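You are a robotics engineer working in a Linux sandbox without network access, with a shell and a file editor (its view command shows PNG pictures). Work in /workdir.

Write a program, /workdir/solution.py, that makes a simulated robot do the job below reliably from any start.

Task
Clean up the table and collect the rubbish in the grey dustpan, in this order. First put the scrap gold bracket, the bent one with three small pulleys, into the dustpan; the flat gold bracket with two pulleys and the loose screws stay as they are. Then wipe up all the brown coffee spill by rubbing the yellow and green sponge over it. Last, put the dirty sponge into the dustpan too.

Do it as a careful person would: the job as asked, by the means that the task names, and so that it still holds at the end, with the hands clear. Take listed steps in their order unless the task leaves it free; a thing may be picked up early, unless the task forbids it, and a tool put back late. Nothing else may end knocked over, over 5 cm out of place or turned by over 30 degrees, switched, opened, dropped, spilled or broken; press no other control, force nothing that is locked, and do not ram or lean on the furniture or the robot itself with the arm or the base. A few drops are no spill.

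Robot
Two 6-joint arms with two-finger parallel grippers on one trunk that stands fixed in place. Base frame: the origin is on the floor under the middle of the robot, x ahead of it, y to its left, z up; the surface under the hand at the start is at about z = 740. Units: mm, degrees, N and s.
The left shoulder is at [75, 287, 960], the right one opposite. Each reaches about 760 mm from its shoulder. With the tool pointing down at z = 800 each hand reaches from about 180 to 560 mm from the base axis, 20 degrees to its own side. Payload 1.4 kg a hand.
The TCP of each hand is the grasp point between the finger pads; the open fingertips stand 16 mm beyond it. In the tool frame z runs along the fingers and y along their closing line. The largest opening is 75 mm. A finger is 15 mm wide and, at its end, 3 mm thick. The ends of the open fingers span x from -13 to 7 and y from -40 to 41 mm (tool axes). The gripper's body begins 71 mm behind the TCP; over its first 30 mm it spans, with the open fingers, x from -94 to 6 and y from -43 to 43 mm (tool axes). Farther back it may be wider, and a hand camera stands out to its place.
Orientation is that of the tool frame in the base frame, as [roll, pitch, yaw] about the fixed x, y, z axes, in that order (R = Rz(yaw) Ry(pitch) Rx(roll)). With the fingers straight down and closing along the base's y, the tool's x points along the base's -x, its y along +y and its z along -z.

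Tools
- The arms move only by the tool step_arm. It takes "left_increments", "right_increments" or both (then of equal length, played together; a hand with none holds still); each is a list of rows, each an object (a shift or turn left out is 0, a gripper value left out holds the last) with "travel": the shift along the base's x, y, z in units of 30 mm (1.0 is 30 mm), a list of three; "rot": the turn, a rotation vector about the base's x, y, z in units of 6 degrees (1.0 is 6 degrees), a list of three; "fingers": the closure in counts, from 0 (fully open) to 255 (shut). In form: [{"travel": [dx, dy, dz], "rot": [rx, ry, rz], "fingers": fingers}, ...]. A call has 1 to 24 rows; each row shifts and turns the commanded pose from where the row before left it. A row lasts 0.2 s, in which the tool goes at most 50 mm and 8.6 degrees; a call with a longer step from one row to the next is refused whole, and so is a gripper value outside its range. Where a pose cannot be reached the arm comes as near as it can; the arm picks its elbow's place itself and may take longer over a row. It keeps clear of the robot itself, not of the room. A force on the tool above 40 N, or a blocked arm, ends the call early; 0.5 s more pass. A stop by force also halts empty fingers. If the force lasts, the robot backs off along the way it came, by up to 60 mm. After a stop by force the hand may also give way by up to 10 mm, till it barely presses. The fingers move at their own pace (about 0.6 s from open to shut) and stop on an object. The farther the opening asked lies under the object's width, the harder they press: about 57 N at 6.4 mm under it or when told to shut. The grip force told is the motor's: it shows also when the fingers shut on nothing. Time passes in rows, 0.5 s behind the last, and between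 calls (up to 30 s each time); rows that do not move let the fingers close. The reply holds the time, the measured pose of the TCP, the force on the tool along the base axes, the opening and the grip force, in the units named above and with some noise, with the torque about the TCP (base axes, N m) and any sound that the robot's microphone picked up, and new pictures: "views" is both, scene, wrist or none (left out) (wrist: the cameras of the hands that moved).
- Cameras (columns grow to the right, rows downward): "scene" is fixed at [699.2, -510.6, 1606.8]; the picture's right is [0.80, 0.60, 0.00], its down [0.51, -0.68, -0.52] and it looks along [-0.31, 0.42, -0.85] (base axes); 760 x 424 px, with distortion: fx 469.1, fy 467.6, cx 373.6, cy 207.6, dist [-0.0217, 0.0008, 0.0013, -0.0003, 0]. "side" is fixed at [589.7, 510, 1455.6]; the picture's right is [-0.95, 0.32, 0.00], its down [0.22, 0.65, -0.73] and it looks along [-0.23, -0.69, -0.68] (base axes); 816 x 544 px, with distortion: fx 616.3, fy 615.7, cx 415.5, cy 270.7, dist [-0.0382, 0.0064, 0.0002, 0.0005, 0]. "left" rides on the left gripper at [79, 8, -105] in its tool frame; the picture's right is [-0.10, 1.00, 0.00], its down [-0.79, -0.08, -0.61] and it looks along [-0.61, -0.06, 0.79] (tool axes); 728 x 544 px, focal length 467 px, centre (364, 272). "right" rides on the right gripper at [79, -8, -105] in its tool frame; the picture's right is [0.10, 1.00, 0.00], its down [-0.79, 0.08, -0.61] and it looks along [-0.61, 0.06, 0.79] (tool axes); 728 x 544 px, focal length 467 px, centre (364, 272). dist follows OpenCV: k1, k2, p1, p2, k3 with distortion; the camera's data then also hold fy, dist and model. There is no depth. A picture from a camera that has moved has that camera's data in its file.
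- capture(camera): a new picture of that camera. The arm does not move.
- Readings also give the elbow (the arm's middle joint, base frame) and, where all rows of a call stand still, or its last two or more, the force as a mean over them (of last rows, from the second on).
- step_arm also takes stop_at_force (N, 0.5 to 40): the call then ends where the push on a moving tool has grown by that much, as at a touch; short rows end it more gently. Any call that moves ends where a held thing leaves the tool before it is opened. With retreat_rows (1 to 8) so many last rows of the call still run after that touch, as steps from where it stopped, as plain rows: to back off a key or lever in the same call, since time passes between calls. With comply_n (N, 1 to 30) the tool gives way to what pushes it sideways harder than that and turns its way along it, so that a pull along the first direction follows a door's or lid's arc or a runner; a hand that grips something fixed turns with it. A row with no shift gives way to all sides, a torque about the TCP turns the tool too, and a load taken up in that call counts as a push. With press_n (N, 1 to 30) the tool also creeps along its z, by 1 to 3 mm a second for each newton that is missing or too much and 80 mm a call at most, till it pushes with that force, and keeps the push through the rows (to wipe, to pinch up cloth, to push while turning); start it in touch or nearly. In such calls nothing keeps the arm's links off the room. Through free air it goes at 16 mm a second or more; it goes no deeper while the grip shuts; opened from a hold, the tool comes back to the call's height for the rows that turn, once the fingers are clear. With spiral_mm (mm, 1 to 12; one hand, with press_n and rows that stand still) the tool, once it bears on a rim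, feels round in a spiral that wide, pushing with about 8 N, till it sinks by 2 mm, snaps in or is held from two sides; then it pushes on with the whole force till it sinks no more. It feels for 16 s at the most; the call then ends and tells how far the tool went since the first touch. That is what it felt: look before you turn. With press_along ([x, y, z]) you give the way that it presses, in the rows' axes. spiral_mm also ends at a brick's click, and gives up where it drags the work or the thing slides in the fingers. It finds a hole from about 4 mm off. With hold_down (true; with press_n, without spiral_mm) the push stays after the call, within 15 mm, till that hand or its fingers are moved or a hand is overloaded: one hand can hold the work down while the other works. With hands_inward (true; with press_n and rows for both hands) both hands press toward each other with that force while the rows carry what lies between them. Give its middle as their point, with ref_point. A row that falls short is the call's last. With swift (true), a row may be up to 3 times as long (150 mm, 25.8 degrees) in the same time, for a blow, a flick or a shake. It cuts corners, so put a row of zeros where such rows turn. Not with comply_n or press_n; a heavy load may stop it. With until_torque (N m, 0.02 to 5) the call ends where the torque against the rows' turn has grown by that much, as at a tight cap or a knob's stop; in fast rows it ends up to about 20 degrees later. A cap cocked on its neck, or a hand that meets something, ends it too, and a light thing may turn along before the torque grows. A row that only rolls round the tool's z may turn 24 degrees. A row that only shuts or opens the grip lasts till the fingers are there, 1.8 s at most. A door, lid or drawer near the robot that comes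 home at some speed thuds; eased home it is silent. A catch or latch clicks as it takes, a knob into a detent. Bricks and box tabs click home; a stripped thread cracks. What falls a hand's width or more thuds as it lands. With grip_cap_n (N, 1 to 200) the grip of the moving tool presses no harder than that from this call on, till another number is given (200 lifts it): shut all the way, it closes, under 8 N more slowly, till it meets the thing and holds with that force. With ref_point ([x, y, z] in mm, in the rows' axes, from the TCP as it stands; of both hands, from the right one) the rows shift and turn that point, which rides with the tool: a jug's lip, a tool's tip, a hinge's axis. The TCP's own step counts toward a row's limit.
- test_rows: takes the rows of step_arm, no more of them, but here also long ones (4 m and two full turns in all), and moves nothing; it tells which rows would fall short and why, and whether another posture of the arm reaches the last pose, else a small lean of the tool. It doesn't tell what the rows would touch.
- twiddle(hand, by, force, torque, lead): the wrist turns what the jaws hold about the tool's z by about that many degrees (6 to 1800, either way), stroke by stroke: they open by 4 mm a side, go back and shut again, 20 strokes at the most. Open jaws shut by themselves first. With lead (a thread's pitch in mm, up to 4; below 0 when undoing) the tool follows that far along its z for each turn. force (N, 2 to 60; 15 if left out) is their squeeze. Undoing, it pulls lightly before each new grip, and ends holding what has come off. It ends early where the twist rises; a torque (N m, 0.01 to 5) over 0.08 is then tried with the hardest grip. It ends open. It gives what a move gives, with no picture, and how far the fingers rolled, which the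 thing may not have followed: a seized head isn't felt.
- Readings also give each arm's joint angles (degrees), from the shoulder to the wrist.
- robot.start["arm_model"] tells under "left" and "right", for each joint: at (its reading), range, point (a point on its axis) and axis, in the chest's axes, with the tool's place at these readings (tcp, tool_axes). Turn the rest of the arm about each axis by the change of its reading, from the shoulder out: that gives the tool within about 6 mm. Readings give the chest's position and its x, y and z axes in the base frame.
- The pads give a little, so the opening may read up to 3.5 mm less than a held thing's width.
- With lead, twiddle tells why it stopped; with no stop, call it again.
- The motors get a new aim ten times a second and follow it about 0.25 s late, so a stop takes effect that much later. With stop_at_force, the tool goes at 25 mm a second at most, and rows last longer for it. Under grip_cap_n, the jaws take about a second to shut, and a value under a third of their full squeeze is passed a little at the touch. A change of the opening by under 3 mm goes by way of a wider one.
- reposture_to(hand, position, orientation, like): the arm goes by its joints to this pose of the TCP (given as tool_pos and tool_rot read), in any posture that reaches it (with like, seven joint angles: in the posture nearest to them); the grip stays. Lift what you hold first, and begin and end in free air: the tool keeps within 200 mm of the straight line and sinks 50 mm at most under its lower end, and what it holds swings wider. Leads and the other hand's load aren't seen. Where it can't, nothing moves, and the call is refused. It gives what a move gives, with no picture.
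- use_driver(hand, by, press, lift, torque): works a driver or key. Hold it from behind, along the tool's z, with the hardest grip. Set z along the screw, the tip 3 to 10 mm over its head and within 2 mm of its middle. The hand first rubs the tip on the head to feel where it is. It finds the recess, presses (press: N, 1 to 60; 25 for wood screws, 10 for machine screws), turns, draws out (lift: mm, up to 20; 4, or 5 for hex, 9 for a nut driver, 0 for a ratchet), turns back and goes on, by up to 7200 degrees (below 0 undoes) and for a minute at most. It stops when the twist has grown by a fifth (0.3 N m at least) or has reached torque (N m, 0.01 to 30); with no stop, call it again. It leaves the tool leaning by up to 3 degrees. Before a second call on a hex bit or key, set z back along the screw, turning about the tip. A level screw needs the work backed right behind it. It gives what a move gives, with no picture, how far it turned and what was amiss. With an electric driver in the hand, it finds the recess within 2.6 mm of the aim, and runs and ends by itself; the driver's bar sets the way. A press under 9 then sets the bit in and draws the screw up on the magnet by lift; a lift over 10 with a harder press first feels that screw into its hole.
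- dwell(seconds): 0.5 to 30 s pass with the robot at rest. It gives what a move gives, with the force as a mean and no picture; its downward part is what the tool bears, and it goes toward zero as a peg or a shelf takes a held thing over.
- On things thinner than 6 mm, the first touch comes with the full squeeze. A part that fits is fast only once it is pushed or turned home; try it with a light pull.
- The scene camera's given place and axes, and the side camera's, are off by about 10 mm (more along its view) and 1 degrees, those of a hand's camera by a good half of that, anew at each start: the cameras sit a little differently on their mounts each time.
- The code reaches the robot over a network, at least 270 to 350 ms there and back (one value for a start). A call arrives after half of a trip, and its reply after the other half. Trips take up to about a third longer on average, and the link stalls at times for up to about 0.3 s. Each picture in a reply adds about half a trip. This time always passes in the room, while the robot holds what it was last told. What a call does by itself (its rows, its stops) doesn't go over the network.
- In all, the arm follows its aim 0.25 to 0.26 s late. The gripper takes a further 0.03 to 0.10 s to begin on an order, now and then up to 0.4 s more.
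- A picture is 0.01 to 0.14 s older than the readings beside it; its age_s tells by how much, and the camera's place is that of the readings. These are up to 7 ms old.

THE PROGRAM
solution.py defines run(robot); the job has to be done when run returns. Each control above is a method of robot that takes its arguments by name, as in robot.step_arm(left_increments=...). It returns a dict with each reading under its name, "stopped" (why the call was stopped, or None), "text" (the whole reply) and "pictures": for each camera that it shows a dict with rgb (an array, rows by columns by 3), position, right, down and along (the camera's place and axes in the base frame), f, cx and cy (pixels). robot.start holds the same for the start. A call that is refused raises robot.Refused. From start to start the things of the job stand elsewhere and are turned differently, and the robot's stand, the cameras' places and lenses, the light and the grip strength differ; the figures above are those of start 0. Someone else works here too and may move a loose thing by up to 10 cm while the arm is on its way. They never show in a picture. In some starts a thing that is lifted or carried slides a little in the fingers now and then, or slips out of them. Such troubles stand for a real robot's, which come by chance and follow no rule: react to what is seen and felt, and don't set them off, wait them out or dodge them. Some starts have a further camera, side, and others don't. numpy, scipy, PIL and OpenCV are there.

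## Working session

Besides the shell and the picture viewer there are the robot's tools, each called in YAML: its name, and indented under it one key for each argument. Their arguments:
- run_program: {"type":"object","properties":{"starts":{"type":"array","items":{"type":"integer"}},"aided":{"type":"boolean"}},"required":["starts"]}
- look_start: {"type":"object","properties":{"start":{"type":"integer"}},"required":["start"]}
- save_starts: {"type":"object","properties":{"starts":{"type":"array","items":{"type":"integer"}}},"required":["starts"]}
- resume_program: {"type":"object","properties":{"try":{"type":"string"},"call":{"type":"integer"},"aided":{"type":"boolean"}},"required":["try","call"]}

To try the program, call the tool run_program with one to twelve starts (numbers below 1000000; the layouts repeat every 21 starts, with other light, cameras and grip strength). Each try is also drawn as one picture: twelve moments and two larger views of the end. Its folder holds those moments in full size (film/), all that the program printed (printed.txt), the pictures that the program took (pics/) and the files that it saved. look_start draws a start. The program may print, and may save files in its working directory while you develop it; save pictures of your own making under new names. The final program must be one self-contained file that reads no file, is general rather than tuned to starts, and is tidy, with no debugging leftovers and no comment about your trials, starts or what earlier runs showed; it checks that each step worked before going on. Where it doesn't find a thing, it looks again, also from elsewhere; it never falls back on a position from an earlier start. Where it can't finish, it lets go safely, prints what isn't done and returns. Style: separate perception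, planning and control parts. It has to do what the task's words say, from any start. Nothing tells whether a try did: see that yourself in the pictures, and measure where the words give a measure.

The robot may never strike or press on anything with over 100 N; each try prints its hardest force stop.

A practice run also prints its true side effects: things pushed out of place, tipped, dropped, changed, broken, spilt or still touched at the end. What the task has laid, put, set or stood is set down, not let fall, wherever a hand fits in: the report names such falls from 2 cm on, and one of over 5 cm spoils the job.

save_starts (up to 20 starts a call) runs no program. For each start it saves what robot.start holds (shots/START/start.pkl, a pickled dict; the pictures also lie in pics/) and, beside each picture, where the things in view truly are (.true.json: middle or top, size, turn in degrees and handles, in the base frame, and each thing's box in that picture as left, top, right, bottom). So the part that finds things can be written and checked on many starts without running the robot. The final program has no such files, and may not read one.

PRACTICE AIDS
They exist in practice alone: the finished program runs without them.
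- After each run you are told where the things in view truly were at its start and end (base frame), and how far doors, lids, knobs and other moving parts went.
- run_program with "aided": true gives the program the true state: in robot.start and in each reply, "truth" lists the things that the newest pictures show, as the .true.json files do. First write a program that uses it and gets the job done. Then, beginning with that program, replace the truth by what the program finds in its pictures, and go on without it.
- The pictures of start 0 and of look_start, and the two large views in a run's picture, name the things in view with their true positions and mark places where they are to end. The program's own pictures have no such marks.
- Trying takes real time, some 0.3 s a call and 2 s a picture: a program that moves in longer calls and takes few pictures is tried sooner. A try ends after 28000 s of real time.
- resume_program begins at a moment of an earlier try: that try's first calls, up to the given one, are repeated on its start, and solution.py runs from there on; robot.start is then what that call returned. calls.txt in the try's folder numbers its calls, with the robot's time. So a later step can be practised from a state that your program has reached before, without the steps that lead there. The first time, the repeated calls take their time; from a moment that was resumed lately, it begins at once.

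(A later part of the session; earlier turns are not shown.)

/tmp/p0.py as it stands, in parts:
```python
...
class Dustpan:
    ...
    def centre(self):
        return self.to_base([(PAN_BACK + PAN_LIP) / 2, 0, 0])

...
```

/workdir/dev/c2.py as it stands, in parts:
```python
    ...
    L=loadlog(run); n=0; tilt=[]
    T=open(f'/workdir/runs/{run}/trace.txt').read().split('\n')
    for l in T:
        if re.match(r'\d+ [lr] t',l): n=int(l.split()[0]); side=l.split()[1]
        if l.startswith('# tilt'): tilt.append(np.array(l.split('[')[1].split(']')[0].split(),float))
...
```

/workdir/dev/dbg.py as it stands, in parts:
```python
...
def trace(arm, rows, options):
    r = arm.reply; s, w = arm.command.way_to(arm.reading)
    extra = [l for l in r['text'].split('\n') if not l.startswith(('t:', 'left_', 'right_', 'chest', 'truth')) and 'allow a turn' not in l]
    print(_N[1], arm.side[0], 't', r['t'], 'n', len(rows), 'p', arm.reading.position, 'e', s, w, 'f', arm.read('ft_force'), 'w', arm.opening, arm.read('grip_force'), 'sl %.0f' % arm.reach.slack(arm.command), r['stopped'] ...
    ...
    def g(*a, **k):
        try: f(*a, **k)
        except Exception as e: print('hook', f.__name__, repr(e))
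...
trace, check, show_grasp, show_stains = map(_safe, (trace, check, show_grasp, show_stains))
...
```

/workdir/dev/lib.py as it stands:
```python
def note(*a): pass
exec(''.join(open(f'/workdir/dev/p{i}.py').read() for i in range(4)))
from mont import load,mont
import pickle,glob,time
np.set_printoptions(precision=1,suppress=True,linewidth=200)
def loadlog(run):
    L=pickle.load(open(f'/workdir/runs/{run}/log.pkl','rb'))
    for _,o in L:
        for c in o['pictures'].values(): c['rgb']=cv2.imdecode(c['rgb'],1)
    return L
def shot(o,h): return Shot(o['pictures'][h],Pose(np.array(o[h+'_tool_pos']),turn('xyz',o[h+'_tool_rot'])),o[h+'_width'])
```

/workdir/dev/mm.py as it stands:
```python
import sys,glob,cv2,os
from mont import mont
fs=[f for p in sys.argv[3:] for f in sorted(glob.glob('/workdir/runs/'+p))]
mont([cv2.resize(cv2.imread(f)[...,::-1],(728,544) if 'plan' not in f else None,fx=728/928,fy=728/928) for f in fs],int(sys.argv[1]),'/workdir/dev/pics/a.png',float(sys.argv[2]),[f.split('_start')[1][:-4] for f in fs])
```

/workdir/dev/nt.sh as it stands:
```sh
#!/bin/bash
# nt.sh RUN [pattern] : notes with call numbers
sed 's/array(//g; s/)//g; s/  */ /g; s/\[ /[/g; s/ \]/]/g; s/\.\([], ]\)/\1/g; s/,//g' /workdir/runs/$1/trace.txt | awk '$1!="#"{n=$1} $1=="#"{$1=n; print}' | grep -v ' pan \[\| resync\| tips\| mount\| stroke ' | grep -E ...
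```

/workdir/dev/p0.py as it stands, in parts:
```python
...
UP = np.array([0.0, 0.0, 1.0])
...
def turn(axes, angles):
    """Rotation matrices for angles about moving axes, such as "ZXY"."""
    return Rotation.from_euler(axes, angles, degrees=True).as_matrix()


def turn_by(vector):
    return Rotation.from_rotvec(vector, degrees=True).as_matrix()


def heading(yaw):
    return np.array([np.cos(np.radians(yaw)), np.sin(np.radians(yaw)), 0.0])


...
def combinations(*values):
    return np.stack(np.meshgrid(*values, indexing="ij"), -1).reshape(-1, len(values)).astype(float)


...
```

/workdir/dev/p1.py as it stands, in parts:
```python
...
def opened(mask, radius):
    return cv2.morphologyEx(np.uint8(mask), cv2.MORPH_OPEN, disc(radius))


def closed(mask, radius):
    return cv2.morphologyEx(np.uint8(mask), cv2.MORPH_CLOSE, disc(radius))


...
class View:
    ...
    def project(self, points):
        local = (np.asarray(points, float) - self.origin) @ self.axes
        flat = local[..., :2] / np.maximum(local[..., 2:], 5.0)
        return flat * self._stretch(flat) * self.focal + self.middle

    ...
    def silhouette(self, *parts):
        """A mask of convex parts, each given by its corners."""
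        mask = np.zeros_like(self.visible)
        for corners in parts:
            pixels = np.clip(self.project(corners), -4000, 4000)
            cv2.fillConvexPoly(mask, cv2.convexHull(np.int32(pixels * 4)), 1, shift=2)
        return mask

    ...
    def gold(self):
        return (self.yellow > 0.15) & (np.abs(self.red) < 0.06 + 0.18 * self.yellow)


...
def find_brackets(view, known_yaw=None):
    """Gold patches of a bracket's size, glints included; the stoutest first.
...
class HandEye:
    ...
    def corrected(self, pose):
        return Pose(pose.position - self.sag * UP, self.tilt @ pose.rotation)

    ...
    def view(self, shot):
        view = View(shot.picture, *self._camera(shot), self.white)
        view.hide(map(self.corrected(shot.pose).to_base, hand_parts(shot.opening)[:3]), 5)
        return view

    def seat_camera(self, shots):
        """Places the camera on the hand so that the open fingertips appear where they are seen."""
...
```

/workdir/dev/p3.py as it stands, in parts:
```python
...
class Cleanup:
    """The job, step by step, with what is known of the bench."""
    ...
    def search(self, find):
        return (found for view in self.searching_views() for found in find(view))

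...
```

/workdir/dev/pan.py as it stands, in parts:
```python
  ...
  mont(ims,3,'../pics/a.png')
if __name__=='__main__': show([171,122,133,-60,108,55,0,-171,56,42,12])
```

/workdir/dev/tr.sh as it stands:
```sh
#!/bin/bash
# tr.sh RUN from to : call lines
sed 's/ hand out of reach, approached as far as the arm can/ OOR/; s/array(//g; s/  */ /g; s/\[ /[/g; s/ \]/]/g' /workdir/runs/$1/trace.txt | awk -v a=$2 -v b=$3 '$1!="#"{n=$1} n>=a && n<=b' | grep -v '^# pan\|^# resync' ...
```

```bash
cd /workdir/dev; for r in 46 0 8 18; do echo == $r; ./nt.sh 016_start$r 'plan|touch|held|TROUBLE|set down|servo' 230 | sed 's/ at \[[^]]*\]//; s/(\[.*True//; s/(\[.*False//; s/the right arm was stopped: stopped in//; s/; the commanded.*//' ; done
```

```text
== 46
27 plan right bracket cost 21.67 posture [10.9 27.3 -9 -95.7] zxy [-85.5 28 -6] thing yaw -85.49 open 52.47 slack 27.73
33 bracket servo  err [6.7 0.6 0.5] yaw 0
42 touch 0.08 0.0
43 bracket servo  err [4.6 0.3 0.5] yaw 1
46 TROUBLE the fingers missed the bracket
50 plan right bracket cost 26.86 posture [8.1 36.4 21.3 60.7] zxy [68.7 -22 -36] thing yaw 68.69 open 53.08 slack 19.02
55 bracket servo  err [1.1 -3.1 0.5] yaw -3
64 touch -0.88 0.0
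65 bracket servo  err [-1.4 -2.8 0.5] yaw -1
67 TROUBLE  row 5 (right hand: the held thing left the tool
69 bracket held 0.09 w 0.0 None in hand [31.8 -2.3 32.8] thought [12.8 0 9]
74 plan right bracket cost 38.37 posture [4.4 29.8 5.4 -102] zxy [-99.1 28 12] thing yaw 80.87 open 53.17 slack 7.61
80 bracket servo  err [6.6 -0.7 0.5] yaw -2
89 touch 0.39 0.0
90 bracket servo  err [5.2 1.4 0.5] yaw 3
93 TROUBLE the fingers missed the bracket
97 plan right bracket cost 34.71 posture [5.7 42.9 19.8 51.2] zxy [56.1 -22 -42] thing yaw 56.14 open 52.05 slack 11.08
102 bracket servo  err [0.5 -3 0.5] yaw -4
111 touch -1.14 0.0
112 bracket servo  err [-1 -3.8 0.5] yaw -2
115 bracket held 0.27 w 8.3 None in hand [12.5 -4.2 4.9] thought [13.1 -0 5.4]
115 plan right bracket cost 2.86 posture [6.2 -18.6 -44.9 -83.9] zxy [-79.1 -22.8 -43.2] thing yaw -78.86 open 52.05 slack 90.45
118 bracket held 0.27 w 8.3 None in hand [11.4 -5.6 0.8] thought [13.1 -0 5.4]
128 set down -1.1
== 0
27 plan right bracket cost 24.47 posture [9.1 29.5 7.2 -98.9] zxy [-91 28 12] thing yaw -78.95 open 51.15 slack 21.16
32 bracket servo  err [0.3 6.7 0.5] yaw -5
42 touch -6.94 0.0
43 bracket servo  err [5.3 4.2 0.5] yaw -5
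46 bracket held 0.34 w 25.8 None in hand [-6.9 -5.4 10.6] thought [-5 0 13.3]
46 plan right bracket cost 6.57 posture [-9.5 26.8 16.2 -82.1] zxy [-90.8 28.7 12.2] thing yaw -78.95 open 51.15 slack 101.82
48 bracket held 0.35 w 25.1 None in hand [-9 -3.2 10.4] thought [-5 0 13.3]
53 TROUBLE  row 1 (right hand: the held thing left the tool
55 bracket held 0.26 w 0.1 None in hand [17.7 4.4 35.8] thought [-5 0 13.3]
56 plan right bracket cost 6.57 posture [-9.5 26.8 16.2 -82.1] zxy [-90.8 28.7 12.2] thing yaw -78.95 open 51.15 slack 101.82
58 bracket held 0.06 w 0.1 None in hand [14.3 -14.1 65.2] thought [-5 0 13.3]
69 set down -7.3
== 8
27 plan right bracket cost 28.64 posture [21 30.2 -1.5 108.8] zxy [132.5 -28 12] thing yaw -47.54 open 51.64 slack 21.34
32 bracket servo  err [7.2 5.3 0.5] yaw -4
40 touch 3.55 0.0
41 bracket servo  err [4.8 2 0.5] yaw -4
44 bracket held 0.19 w 13.9 None in hand [-4.4 1.6 16.4] thought [-4.8 0 17.1]
44 plan right bracket cost 7.96 posture [-13.9 -24.2 21.4 -107] zxy [-122.1 -29.3 13.1] thing yaw 57.46 open 51.64 slack 27.05
48 bracket held 0.19 w 13.6 None in hand [-4.6 -2.3 12.2] thought [-4.8 0 17.1]
59 set down -1.8
== 18
27 plan right bracket cost 30.3 posture [15.1 42.9 -20 -51.3] zxy [-35.6 22 -42] thing yaw -35.62 open 52.01 slack 22.03
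31 bracket servo  err [5.9 -1.6 0.5] yaw -1
40 touch 1.97 0.0
41 bracket servo  err [-2 2.6 0.5] yaw 0
43 TROUBLE  row 3 (right hand: the held thing left the tool
49 plan right bracket cost 33.62 posture [13.9 44.7 -14.3 -45.2] zxy [-28.6 22 -42] thing yaw -28.6 open 51.65 slack 24.44
53 bracket servo  err [5.6 -1.8 0.5] yaw -1
62 touch 2.13 0.0
63 bracket servo  err [-3 0.8 0.5] yaw -1
73 touch 0.1 2.13
74 bracket servo  err [-3 -0.8 0.5] yaw -1
77 bracket held 0.24 w 21.8 None in hand [1.1 0.2 14.7] thought [6.9 -0 7.1]
77 plan right bracket cost 9.69 posture [-10.6 -20.5 44.1 86.7] zxy [76.8 22.8 -43.1] thing yaw 76.4 open 51.65 slack 88.04
79 bracket held 0.27 w 22.2 None in hand [0.7 5.1 15.1] thought [6.9 -0 7.1]
88 set down 2.5
```

```bash
cd /workdir/dev; python mm.py 5 0.45 '016_start46/d*[od].jpg' '016_start0/d*[od].jpg' '016_start8/d*[od].jpg' '016_start18/d*[od].jpg'
```

```text
(no output)
```

View /workdir/dev/pics/a.png

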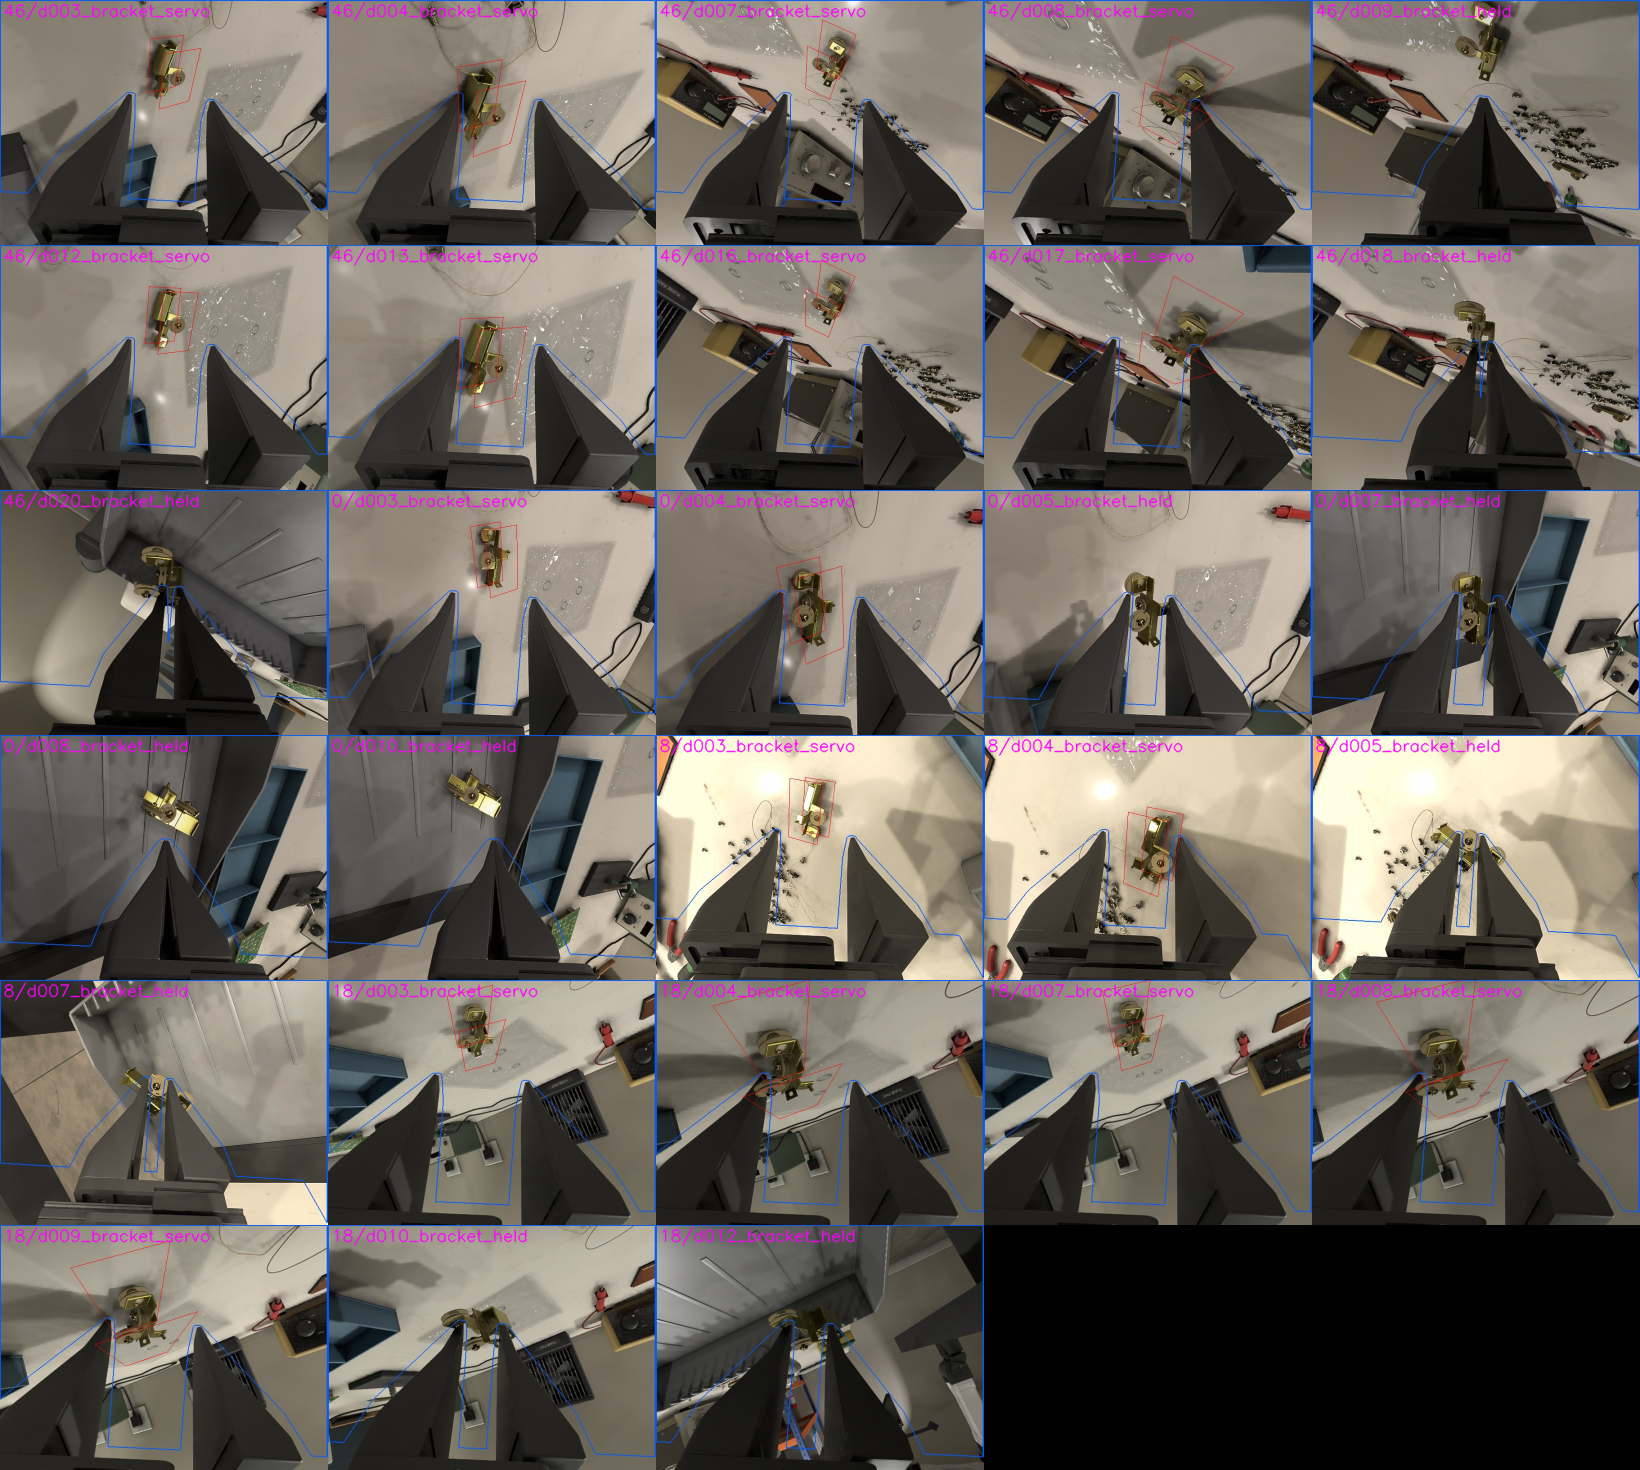

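```bash
cd /workdir/dev; ./tr.sh 016_start46 44 45 170; ./tr.sh 016_start46 66 66 170; ./tr.sh 016_start46 91 91 170; ./tr.sh 016_start18 42 43 170;  ./tr.sh 016_start0 51 53 150; cat > b1.py <<'E'
from lib import *
import re
def views(run,pat='bracket servo|bracket examine'):
    L=loadlog(run); D=dict(L); n=0; tilt=[]; out=[]; sag=0
    class R: start=L[0][1]
    J=Cleanup(R)
    for a in J.arms: a.eye.seat_camera([shot(o,a.side) for k,o in L[1:] if a.side in o['pictures']][:4])
    for l in open(f'/workdir/runs/{run}/trace.txt'):
        if re.match(r'\d+ [lr] t',l): n=int(l.split()[0]); arm=J.arms[l.split()[1]=='r']
        if l.startswith('# tilt'): arm.eye.tilt=turn_by(np.array(l.split('[')[1].split(']')[0].split(),float))
        if l.startswith('# touch'): arm.eye.sag=float(l.split()[2])+float(l.split()[3])
        if l.startswith('# TROUBLE'): arm.eye.sag=0
        if re.search(pat,l):
            o=D[n-1]; s=shot(o,arm.side); v=arm.eye.view(s); v.rgb=np.uint8(s.picture['rgb']); v.tag=f'{run} {n} '+l.split()[3]
            v.truth={t['name']:t for t in o.get('truth') or []}; v.all=o.get('truth') or []; v.pose=arm.eye.corrected(s.pose); out.append(v)
    return out
def tile(ims,c):
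    ims=list(ims)
    while len(ims)%c: ims.append(ims[0]*0)
    cv2.imwrite('pics/a.png',np.vstack([np.hstack(ims[i:i+c]) for i in range(0,len(ims),c)])[...,::-1])
if __name__=='__main__':
    ims=[]
    for run,k,pat in (('016_start46',2,0),('016_start46',8,0),('016_start0',2,0),('016_start8',2,0),('015_start46',2,0),('015_start46',5,0),('016_start18',2,0),('015_start44',2,0),('012_start0',2,0),('012_start3',2,0),('015_start47',2,0),('016_start0',2,'bracket held')):
        v=(views(run,pat) if pat else views(run))[k]
        m=opened(v.gold()&(v.visible>0),3); m[330:]=0; n,lab,st,ce=cv2.connectedComponentsWithStats(closed(m,8)); i=1+np.argmax(st[1:,4]); u=st[i,:2]+st[i,2:4]/2; r=max(st[i,2:4])*0.6
        s=200/r; im=cv2.warpAffine(v.rgb,np.array([[-s,0,200+s*u[0]],[0,-s,200+s*u[1]]]),(400,400),flags=cv2.INTER_CUBIC)
        im=np.uint8(255*np.clip(im/np.percentile(im,99),0,1)**0.7); cv2.putText(im,v.tag,(3,14),0,.5,(255,0,255)); ims.append(im)
    tile(ims,4)
E
python b1.py
```

```text
44 r t 79.1 n 4 p [674.4 -164.6 764.] e [3.7 3. 3.9] [0.5 -0.8 0.2] f [-3.6 -0.7 0.4] w 0.1 0.0 sl 16 
45 r t 81.1 n 4 p [679.5 -164.6 768.8] e [8.8 3. 8.7] [0.6 -1.9 -0.1] f [-4.2 -0.6 1.8] w 52.0 0.0 sl 16 
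66 r t 114.9 n 4 p [696.8 -179.4 766.3] e [8.8 1. 6.9] [0.6 -1.7 0.3] f [2.1 0.7 2.4] w 8.6 24.1 sl 15 
91 r t 155.5 n 4 p [710.6 -186.7 769.] e [4. 0.9 8.8] [0.6 -1.2 0.2] f [-3.5 0. 0.7] w 0.1 34.1 sl -2 
42 r t 76.2 n 4 p [701.8 -160.6 764.8] e [6.3 0.6 8.9] [0.3 -1.9 -0.2] f [3.1 1.5 0.9] w 13.2 23.6 sl 19 
43 r t 77.6 n 6 p [699.2 -160.4 774.8] e [29.3 -5.1 -43.] [0.1 -1.2 -0.2] f [-5.2 -1.5 0.1] w 0.0 42.3 sl 39 stopped in row 3 (right hand): the held thing left the tool; 
# TROUBLE the right arm was stopped: stopped in row 3 (right hand): the held thing left the tool; the commanded pose is now the measured one
51 r t 89.4 n 2 p [504.1 -285.3 786.1] e [0.5 -0.5 4.6] [-0.4 0.1 -0.3] f [-0.4 1.2 2.2] w 25.1 21.1 sl 100 
52 r t 90.9 n 2 p [504.1 -285. 776.7] e [1. -0.7 4.3] [-0.4 -0.4 -0.1] f [2.5 0.1 1.3] w 24.7 21.4 sl 100 
53 r t 91.8 n 1 p [503.2 -283.9 774.8] e [0.6 0.1 8.4] [-0.3 -0.2 -0.] f [2.5 -0.2 -1.5] w 5.3 0.0 sl 100 stopped in row 1 (right hand): the held thin
# TROUBLE the right arm was stopped: stopped in row 1 (right hand): the held thing left the tool; the commanded pose is now the measured one
```

View /workdir/dev/pics/a.png

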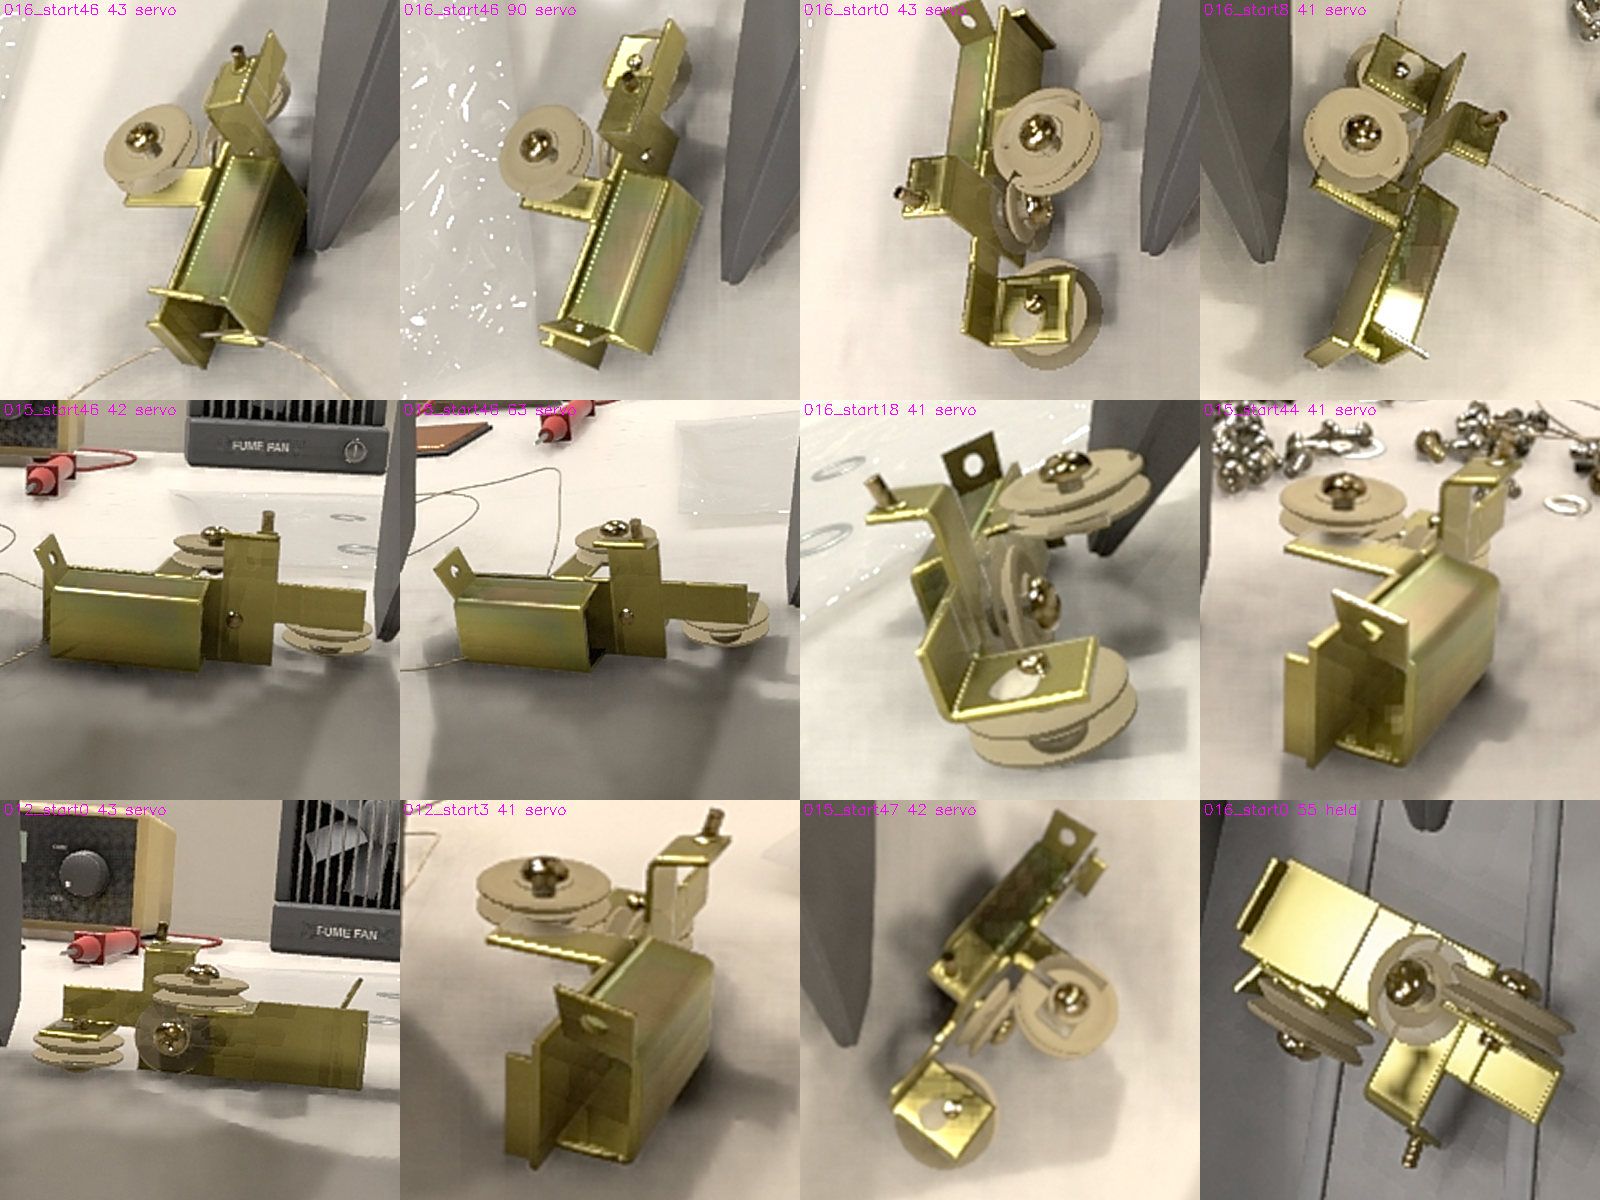

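```bash
cd /workdir/dev; ./tr.sh 016_start46 27 42 140 | grep -v 'check' | sed 's/ w 5.*//'; ./tr.sh 015_start44 27 42 140| grep -v 'check'| sed 's/ w 5.*//' | tail -17
```

```text
27 r t 51.9 n 1 p [602.3 -158.3 861.4] e [1.1 -0.4 1.4] [0.6 -0.3 -0.3] f [-6.1 -3.4 -0.4] w 75.2 0.1 sl 23 
# plan right bracket cost 21.67 at [663.3 -166. 769.4] posture [10.9 27.3 -9. -95.7] zxy [-85.5 28. -6.] thing yaw -85.49 open 52.47 slack 2
30 r t 59.5 n 24 p [624. -157.5 829.1] e [-1.1 3.1 -10.2] [-0.6 1. 0.5] f [13.6 2.8 -0.9]
31 r t 60.6 n 1 p [624.7 -158.4 827.5] e [-1.4 2.3 -10.9] [-0.5 1.3 0.5] f [5.5 2.1 -2.5]
32 r t 62.2 n 3 p [638.9 -159.5 818.3] e [0.9 2.9 1.9] [-0.2 -0.1 0.1] f [6.4 1.8 -0.2]
33 r t 63.3 n 1 p [639.2 -159.8 818.] e [1.2 2.6 1.6] [-0.2 -0.2 0.1] f [-6.1 -0.2 0.8]
# offset [-0.2 2.9 0.] [5.8 0.5 0.] 0.0
34 r t 65.0 n 3 p [648.4 -160.7 804.] e [0.2 3.2 2.6] [-0.1 -0.2 -0.1] f [0.9 1.4 1.3]
35 r t 66.2 n 2 p [657.3 -161. 792.4] e [1.7 4.3 2.8] [0. -0.5 -0.1] f [-7.9 -0.2 0.9]
36 r t 67.5 n 2 p [660.5 -163.5 784.9] e [1.5 3.4 3.3] [-0.1 -0.3 -0.2] f [-7.6 -2.5 0.8]
37 r t 68.5 n 1 p [663.1 -164.1 778.5] e [1.1 2.8 2.9] [-0.1 -0.3 -0.1] f [-9.5 -0.9 1.8]
38 r t 69.5 n 1 p [668.4 -163.9 773.2] e [2.9 2.9 3.6] [0. -0.6 -0.2] f [-9.5 -1.1 1.]
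39 r t 70.5 n 1 p [672.5 -164. 769.] e [3.7 3.3 5.4] [0.1 -0.8 -0.] f [-2.6 0.2 0.2]
40 r t 71.6 n 1 p [674.8 -164.7 768.1] e [2.8 3.1 10.5] [0.2 -0.7 0.2] f [-10.9 -1.1 3.7]
41 r t 72.6 n 1 p [679.3 -164.3 768.5] e [4. 3.9 16.9] [0.3 -1. 0.4] f [-2.5 -0.4 2.4]
42 r t 73.6 n 1 p [679.1 -163.9 769.] e [8.4 3.7 8.9] [0.5 -1.6 0.4] f [9.2 1.3 1.]
# touch 0.08 0.0
29 r t 60.5 n 17 p [527.1 -51.6 820.4] e [-3.9 1.2 -7.] [-0.9 0.8 0.4] f [5.3 4.2 -0.6]
30 r t 61.9 n 3 p [537. -45.3 807.4] e [-4.7 0.7 2.] [-0.5 0.1 0.4] f [-3.7 -2. 1.7]
31 r t 63.0 n 1 p [537.3 -45.5 807.5] e [-4.4 0.5 2.1] [-0.5 0.1 0.3] f [-5.2 -2.6 0.6]
# offset [-2. -1.3 -0.] [-0.2 0.2 0.] 0.0
32 r t 64.7 n 3 p [545.2 -42.1 794.1] e [-4.9 0.5 3.7] [-0.5 0.1 0.3] f [-4.4 -1.6 1.9]
33 r t 65.9 n 2 p [551. -38.6 781.] e [-5.3 0.9 2.9] [-0.5 0.1 0.3] f [-7.2 -3.1 1.5]
34 r t 67.1 n 2 p [555.7 -36.2 773.5] e [-5. 1.2 3.3] [-0.5 0.1 0.3] f [-6.1 -3.5 0.9]
35 r t 68.2 n 1 p [558.4 -34.9 766.8] e [-5.1 1.1 2.6] [-0.6 0.2 0.2] f [-7.4 -4.3 1.8]
36 r t 69.2 n 1 p [561.6 -33. 761.] e [-4.9 1.1 2.8] [-0.5 0. 0.3] f [-9.9 -5. 0.9]
37 r t 70.3 n 1 p [566. -31. 756.2] e [-3.4 1.2 4.] [-0.4 -0.2 0.3] f [-6. -2.1 1.5]
38 r t 71.3 n 1 p [567.7 -30.2 755.4] e [-4.6 0.2 9.2] [-0.4 -0. 0.2] f [-12.7 -7.5 4.5]
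39 r t 72.3 n 1 p [567.7 -29.7 755.1] e [-7.5 -1.2 14.9] [-0.7 0.6 0.3] f [-12.5 -6.6 7.4]
40 r t 73.4 n 1 p [567.7 -30.3 756.3] e [-3.7 0.7 8.2] [-0.5 0.4 0.2] f [7.6 4.2 3.5]
# touch -2.26 0.0
41 r t 74.4 n 1 p [567.5 -30. 756.] e [-3.9 1. 7.9] [-0.4 0.4 0.2] f [4.2 1.6 4.]
# offset [1.7 1.1 0.] [-1.3 2.1 0.] 0.0
42 r t 77.5 n 4 p [570.1 -27.3 755.9] e [-1.3 3.7 7.8] [0.5 -0.5 0.2] f [0. 0.8 2.3] w 26.9 21.4 sl 33 
```

```bash
cd /workdir/dev; cat > b2.py <<'E'
from b1 import *
def box(x,y,z): return combinations(x,y,z)
ring=np.array([heading(a) for a in range(0,360,45)])*7.2
def wheel(c,ax=(0,1,2)): return np.vstack([(ring+s*2*UP)[:,list(ax)] for s in(-1,1)])+c
PARTS=[box([0,26],[3,11.5],[0,13.5]),box([-11,-3],[3,4],[0,21]),box([-11,-3],[3,11],[21,22]),box([-27,0],[3,4],[7,14]),box([-26,-16],[-8,3],[7,8]),box([-3,8],[-13,3],[12,13]),box([26,28],[5,11],[13,20]),
 wheel([-1,-9,16]),wheel([-21,-5,4]),wheel([-6,0,7],(0,2,1))]
def place(p,parts=PARTS):
    R=turn('ZX',p[2:4]); P=[q@R.T for q in parts]; low=min(q[:,2].min() for q in P); return [q+[p[0],p[1],740-low+(p[4] if len(p)>4 else 0)] for q in P]
def fit(v,g,free=False):
    w=np.float32(np.interp(v.yellow,[0.08,0.24],[-1,1])*v.visible)
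    def f(p):
        m=v.silhouette(*place([*p[:3],g[3],*p[3:]])); return -cv2.mean(w,m)[0]*cv2.countNonZero(m)
    x=np.array(list(g[:3])+[0]*free); n=len(x)
    r=minimize(f,x,method='Nelder-Mead',options=dict(initial_simplex=x+np.vstack([np.zeros(n),np.diag([5,5,12,4][:n])]),xatol=.2,fatol=5))
    p=[*r.x[:3],g[3],*r.x[3:]]; return p,-r.fun,-r.fun/max(1,cv2.countNonZero(v.silhouette(*place(p))&v.visible)),w
if __name__=='__main__':
    ims=[]
    for run,k in (('016_start46',2),('016_start46',8),('016_start0',2),('016_start8',2),('015_start46',2),('016_start0',1),('016_start18',2),('015_start44',2),('012_start0',2),('016_start46',1),('015_start47',2),('012_start0',1)):
        V=views(run); v=V[k]; b=find_brackets(V[k-k%3])[0]
        p,s,a,w=max((fit(v,[*b.centre[:2],b.yaw+d-10,0],True) for d in(0,180)),key=lambda r:r[1])
        print(v.tag,np.array(p),'%.2f'%a)
        P=place(p); U=v.project(np.vstack(P)); u=(U.min(0)+U.max(0))/2; s=200/(np.ptp(U,axis=0).max()*.6)
        im=cv2.warpAffine(v.rgb,np.array([[-s,0,200+s*u[0]],[0,-s,200+s*u[1]]]),(400,400),flags=cv2.INTER_CUBIC); im=np.uint8(255*np.clip(im/np.percentile(im,99),0,1)**0.7)
        for q in P: cv2.polylines(im,[cv2.convexHull(np.int32(200-s*(v.project(q)-u)))],True,(255,0,0))
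        ims.append(im)
    tile(ims,4)
E
python b2.py
```

```text
016_start46 43 servo [ 676.2 -169.    78.     0.     0.6] 0.86
016_start46 90 servo [ 713.3 -194.3   63.5    0.     1.9] 0.86
016_start0 43 servo [ 684.7 -132.3  -92.1    0.    -3.5] 0.85
016_start8 41 servo [ 678.2 -105.7  -60.     0.    -3.3] 0.76
015_start46 42 servo [ 672.5 -171.7   81.3    0.    -1. ] 0.93
016_start0 32 servo [ 682.1 -129.7  -92.1    0.    -9.3] 0.77
016_start18 41 servo [ 692.2 -156.6  -50.1    0.    -1.8] 0.83
015_start44 41 servo [572.5 -26.5 192.5   0.   -1.2] 0.82
012_start0 43 servo [ 678.4 -135.8  -96.7    0.    -1.2] 0.83
016_start46 33 servo [ 674.1 -167.4   78.8    0.     1.5] 0.81
015_start47 42 servo [ 641.4 -216.7   86.4    0.     2.4] 0.81
012_start0 32 servo [ 685.  -134.7  -95.7    0.   -12.5] 0.80
```

View /workdir/dev/pics/a.png

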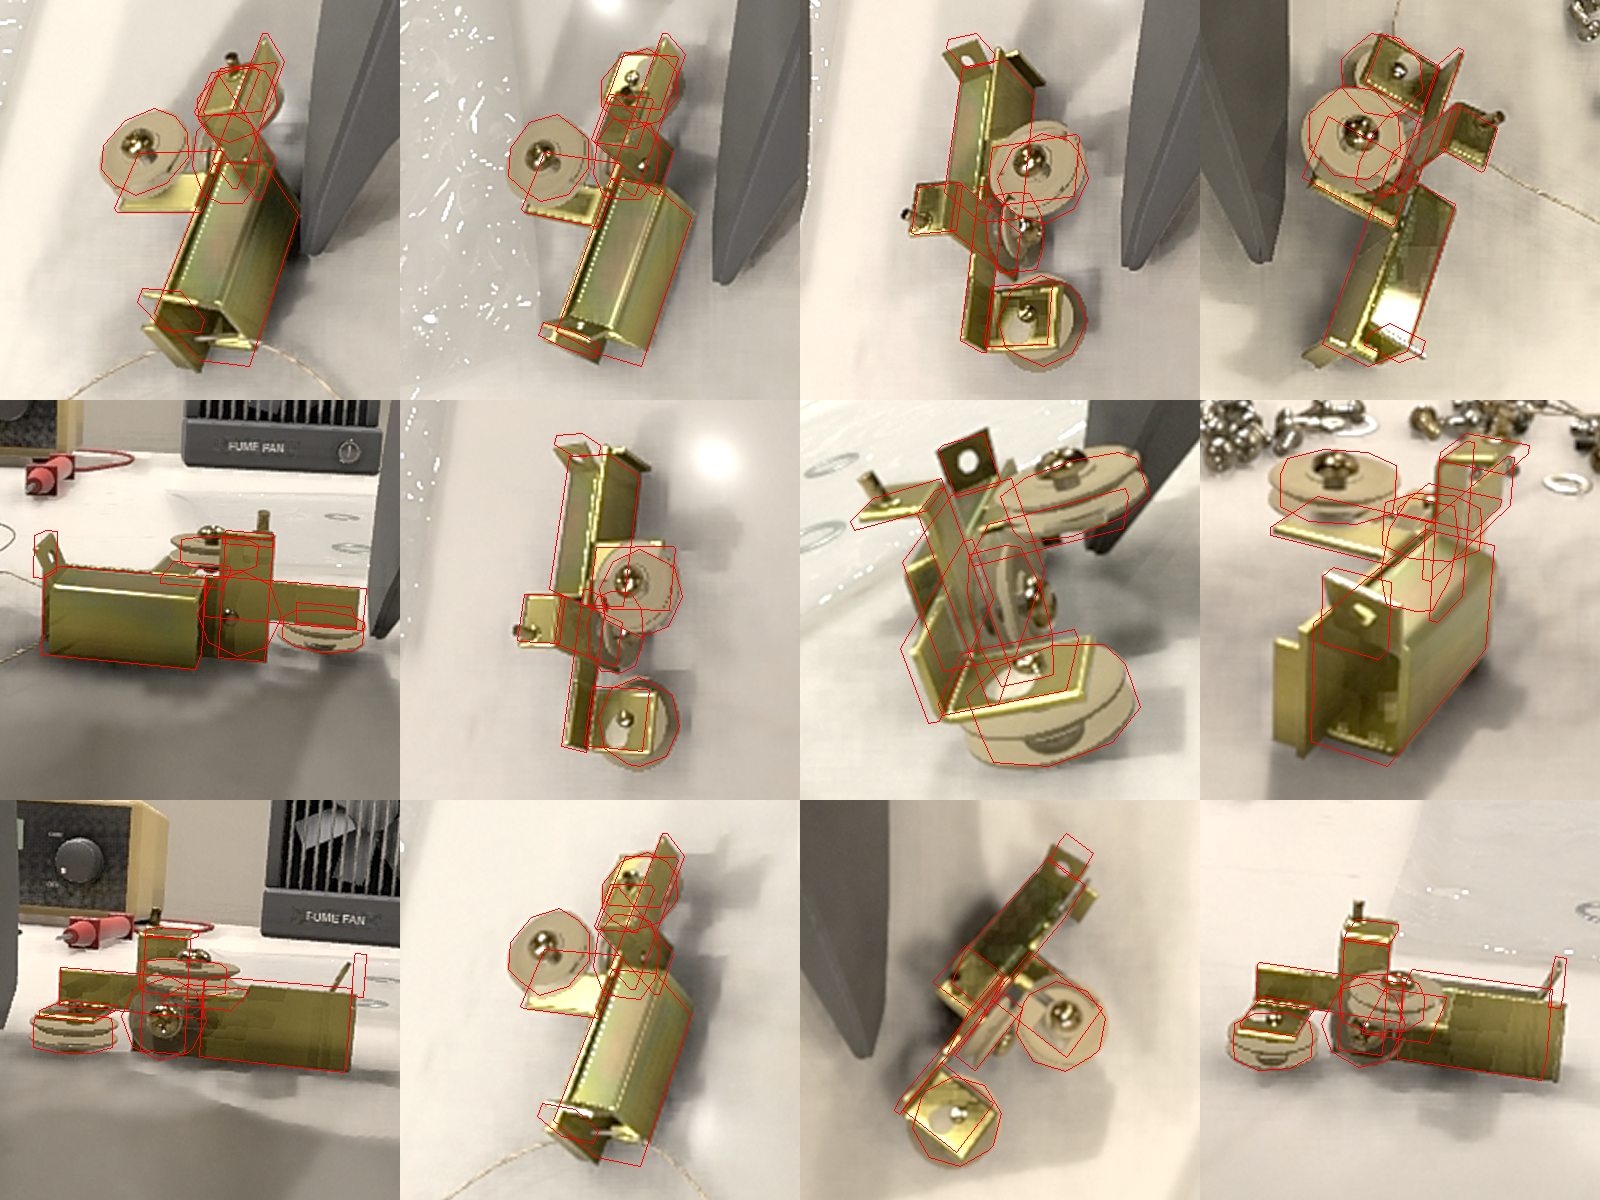

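```bash
cd /workdir/dev; cat > b3.py <<'E'
from b2 import *
from scipy.spatial import ConvexHull
P=np.vstack(PARTS+[[[-8,9,26],[-1,-9,21],[-21,-5,0],[27,0,0],[27,0,12]]]); H=ConvexHull(P); com=np.array([2,3,9.])
rng=np.random.default_rng(0); res={}
for _ in range(600):
    n=rng.normal(size=3); n/=np.linalg.norm(n)
    for it in range(500):
        q=P[np.argmax(P@n)]-com; g=q-(q@n)*n; n-=g*0.002*(0.995**it); n/=np.linalg.norm(n)
    for k in res:
        if np.dot(k,n)>0.98: res[k]+=1; break
    else: res[tuple(n)]=1
for k,c in sorted(res.items(),key=lambda a:-a[1])[:9]:
    u=-np.array(k); roll=np.degrees(np.arctan2(u[1],u[2])); tilt=-np.degrees(np.arcsin(u[0])); R=turn('YX',[tilt,roll])
    print(c,round(tilt),round(roll),R@u,'tube z',(PARTS[0]@R.T)[:,2].mean()-(P@R.T)[:,2].min())
E
python b3.py
```

```text
212 0 -90 [0. 0. 1.] tube z 4.266682530099983
141 8 167 [-0.  0.  1.] tube z 15.358354784707167
133 0 0 [0. 0. 1.] tube z 6.9011343996398375
83 10 54 [-0.  0.  1.] tube z 12.217673811090986
15 34 108 [-0. -0.  1.] tube z 14.892056168368402
7 86 0 [0. 0. 1.] tube z 14.482212288522952
2 -11 -16 [-0.  0.  1.] tube z 9.940125263579123
1 -17 101 [-0.  0.  1.] tube z 28.247176629034417
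1 -10 88 [ 0. -0.  1.] tube z 25.195626992177694
```

```bash
cd /workdir/dev; for r in $(cd ../runs; ls -d 012* 015*); do echo $r $(./nt.sh $r 'sponge servo|offset|touch|plan . *sponge' 200 | sed -n '/sponge servo/,$p' | grep -v rub | sed 's/^[0-9]* //; s/sponge servo (.*//; s/ -\?0\]/]/g; s/offset //; s/\] [-0-9.]*$/]/' | tr '\n' ' '); done
```

```text
012_start0 [1.8 0.9] [0.6 -1.3] touch 0.24 0.0 [0.3 0.1] [0.1 -0.1] [-2.4 5.2] [-0.9 -0.4] touch 6.87 -6.67 [-3.6 7.9] [0.4 0.2]
012_start18 [4.3 -0.7] [0.6 3.6] touch 0.09 0.0 [1.2 -0.2] [0 0.1] [1.5 -0.7] [1.8 3.9] touch -2.71 2.64 [-2.2 1] [0.1 0.3]
012_start3 [-0.1 -1.1] [-1.6 0.2] touch 1.41 2.04 [-0 -0.4] [-0.3 0]
012_start8 [9.1 -2.5] [0.9 3.3] touch 6.72 0.0 [-2.8 0.6] [0.8 3.3] [-1.5 -0] [0 -2.5] touch -3.29 3.88 [1.9 0] [-0 0]
012_start9 [-0.4 0.4] [-3.1 -3.6] touch -1.58 0.0 [1.3 -1.1] [0.2 0.3] [2.8 -2.3] [1.7 2] touch -1.48 2.68 [-0.6 0.5] [-0.3 -0.3]
015_start43 [0.2 -0.5] [3.6 1.5] touch -1.86 0.0 [0.8 -1.8] [2 0.9] [1.1 0.2] [0 -0.2] touch 6.51 -3.95 [-2.2 -0.3] [0.2 -1.5]
015_start44 [1.2 0.9] [0.9 -1.2] touch 1.23 0.0 [-1.1 -0.8] [-0 0] [-1.1 -1.3] [-1.3 1.1] touch 2.91 -2.26 [-1.1 -1.2] [0.4 -0.3]
015_start46 [0.2 -0] [0.5 4] touch 2.25 -0.73 [-1.7 0.2] [0.2 1.2]
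015_start47 [-0 0.4] [4 0.4] touch 2.42 0.43 [0.1 -0.6] [-0.7 -0.1]
```

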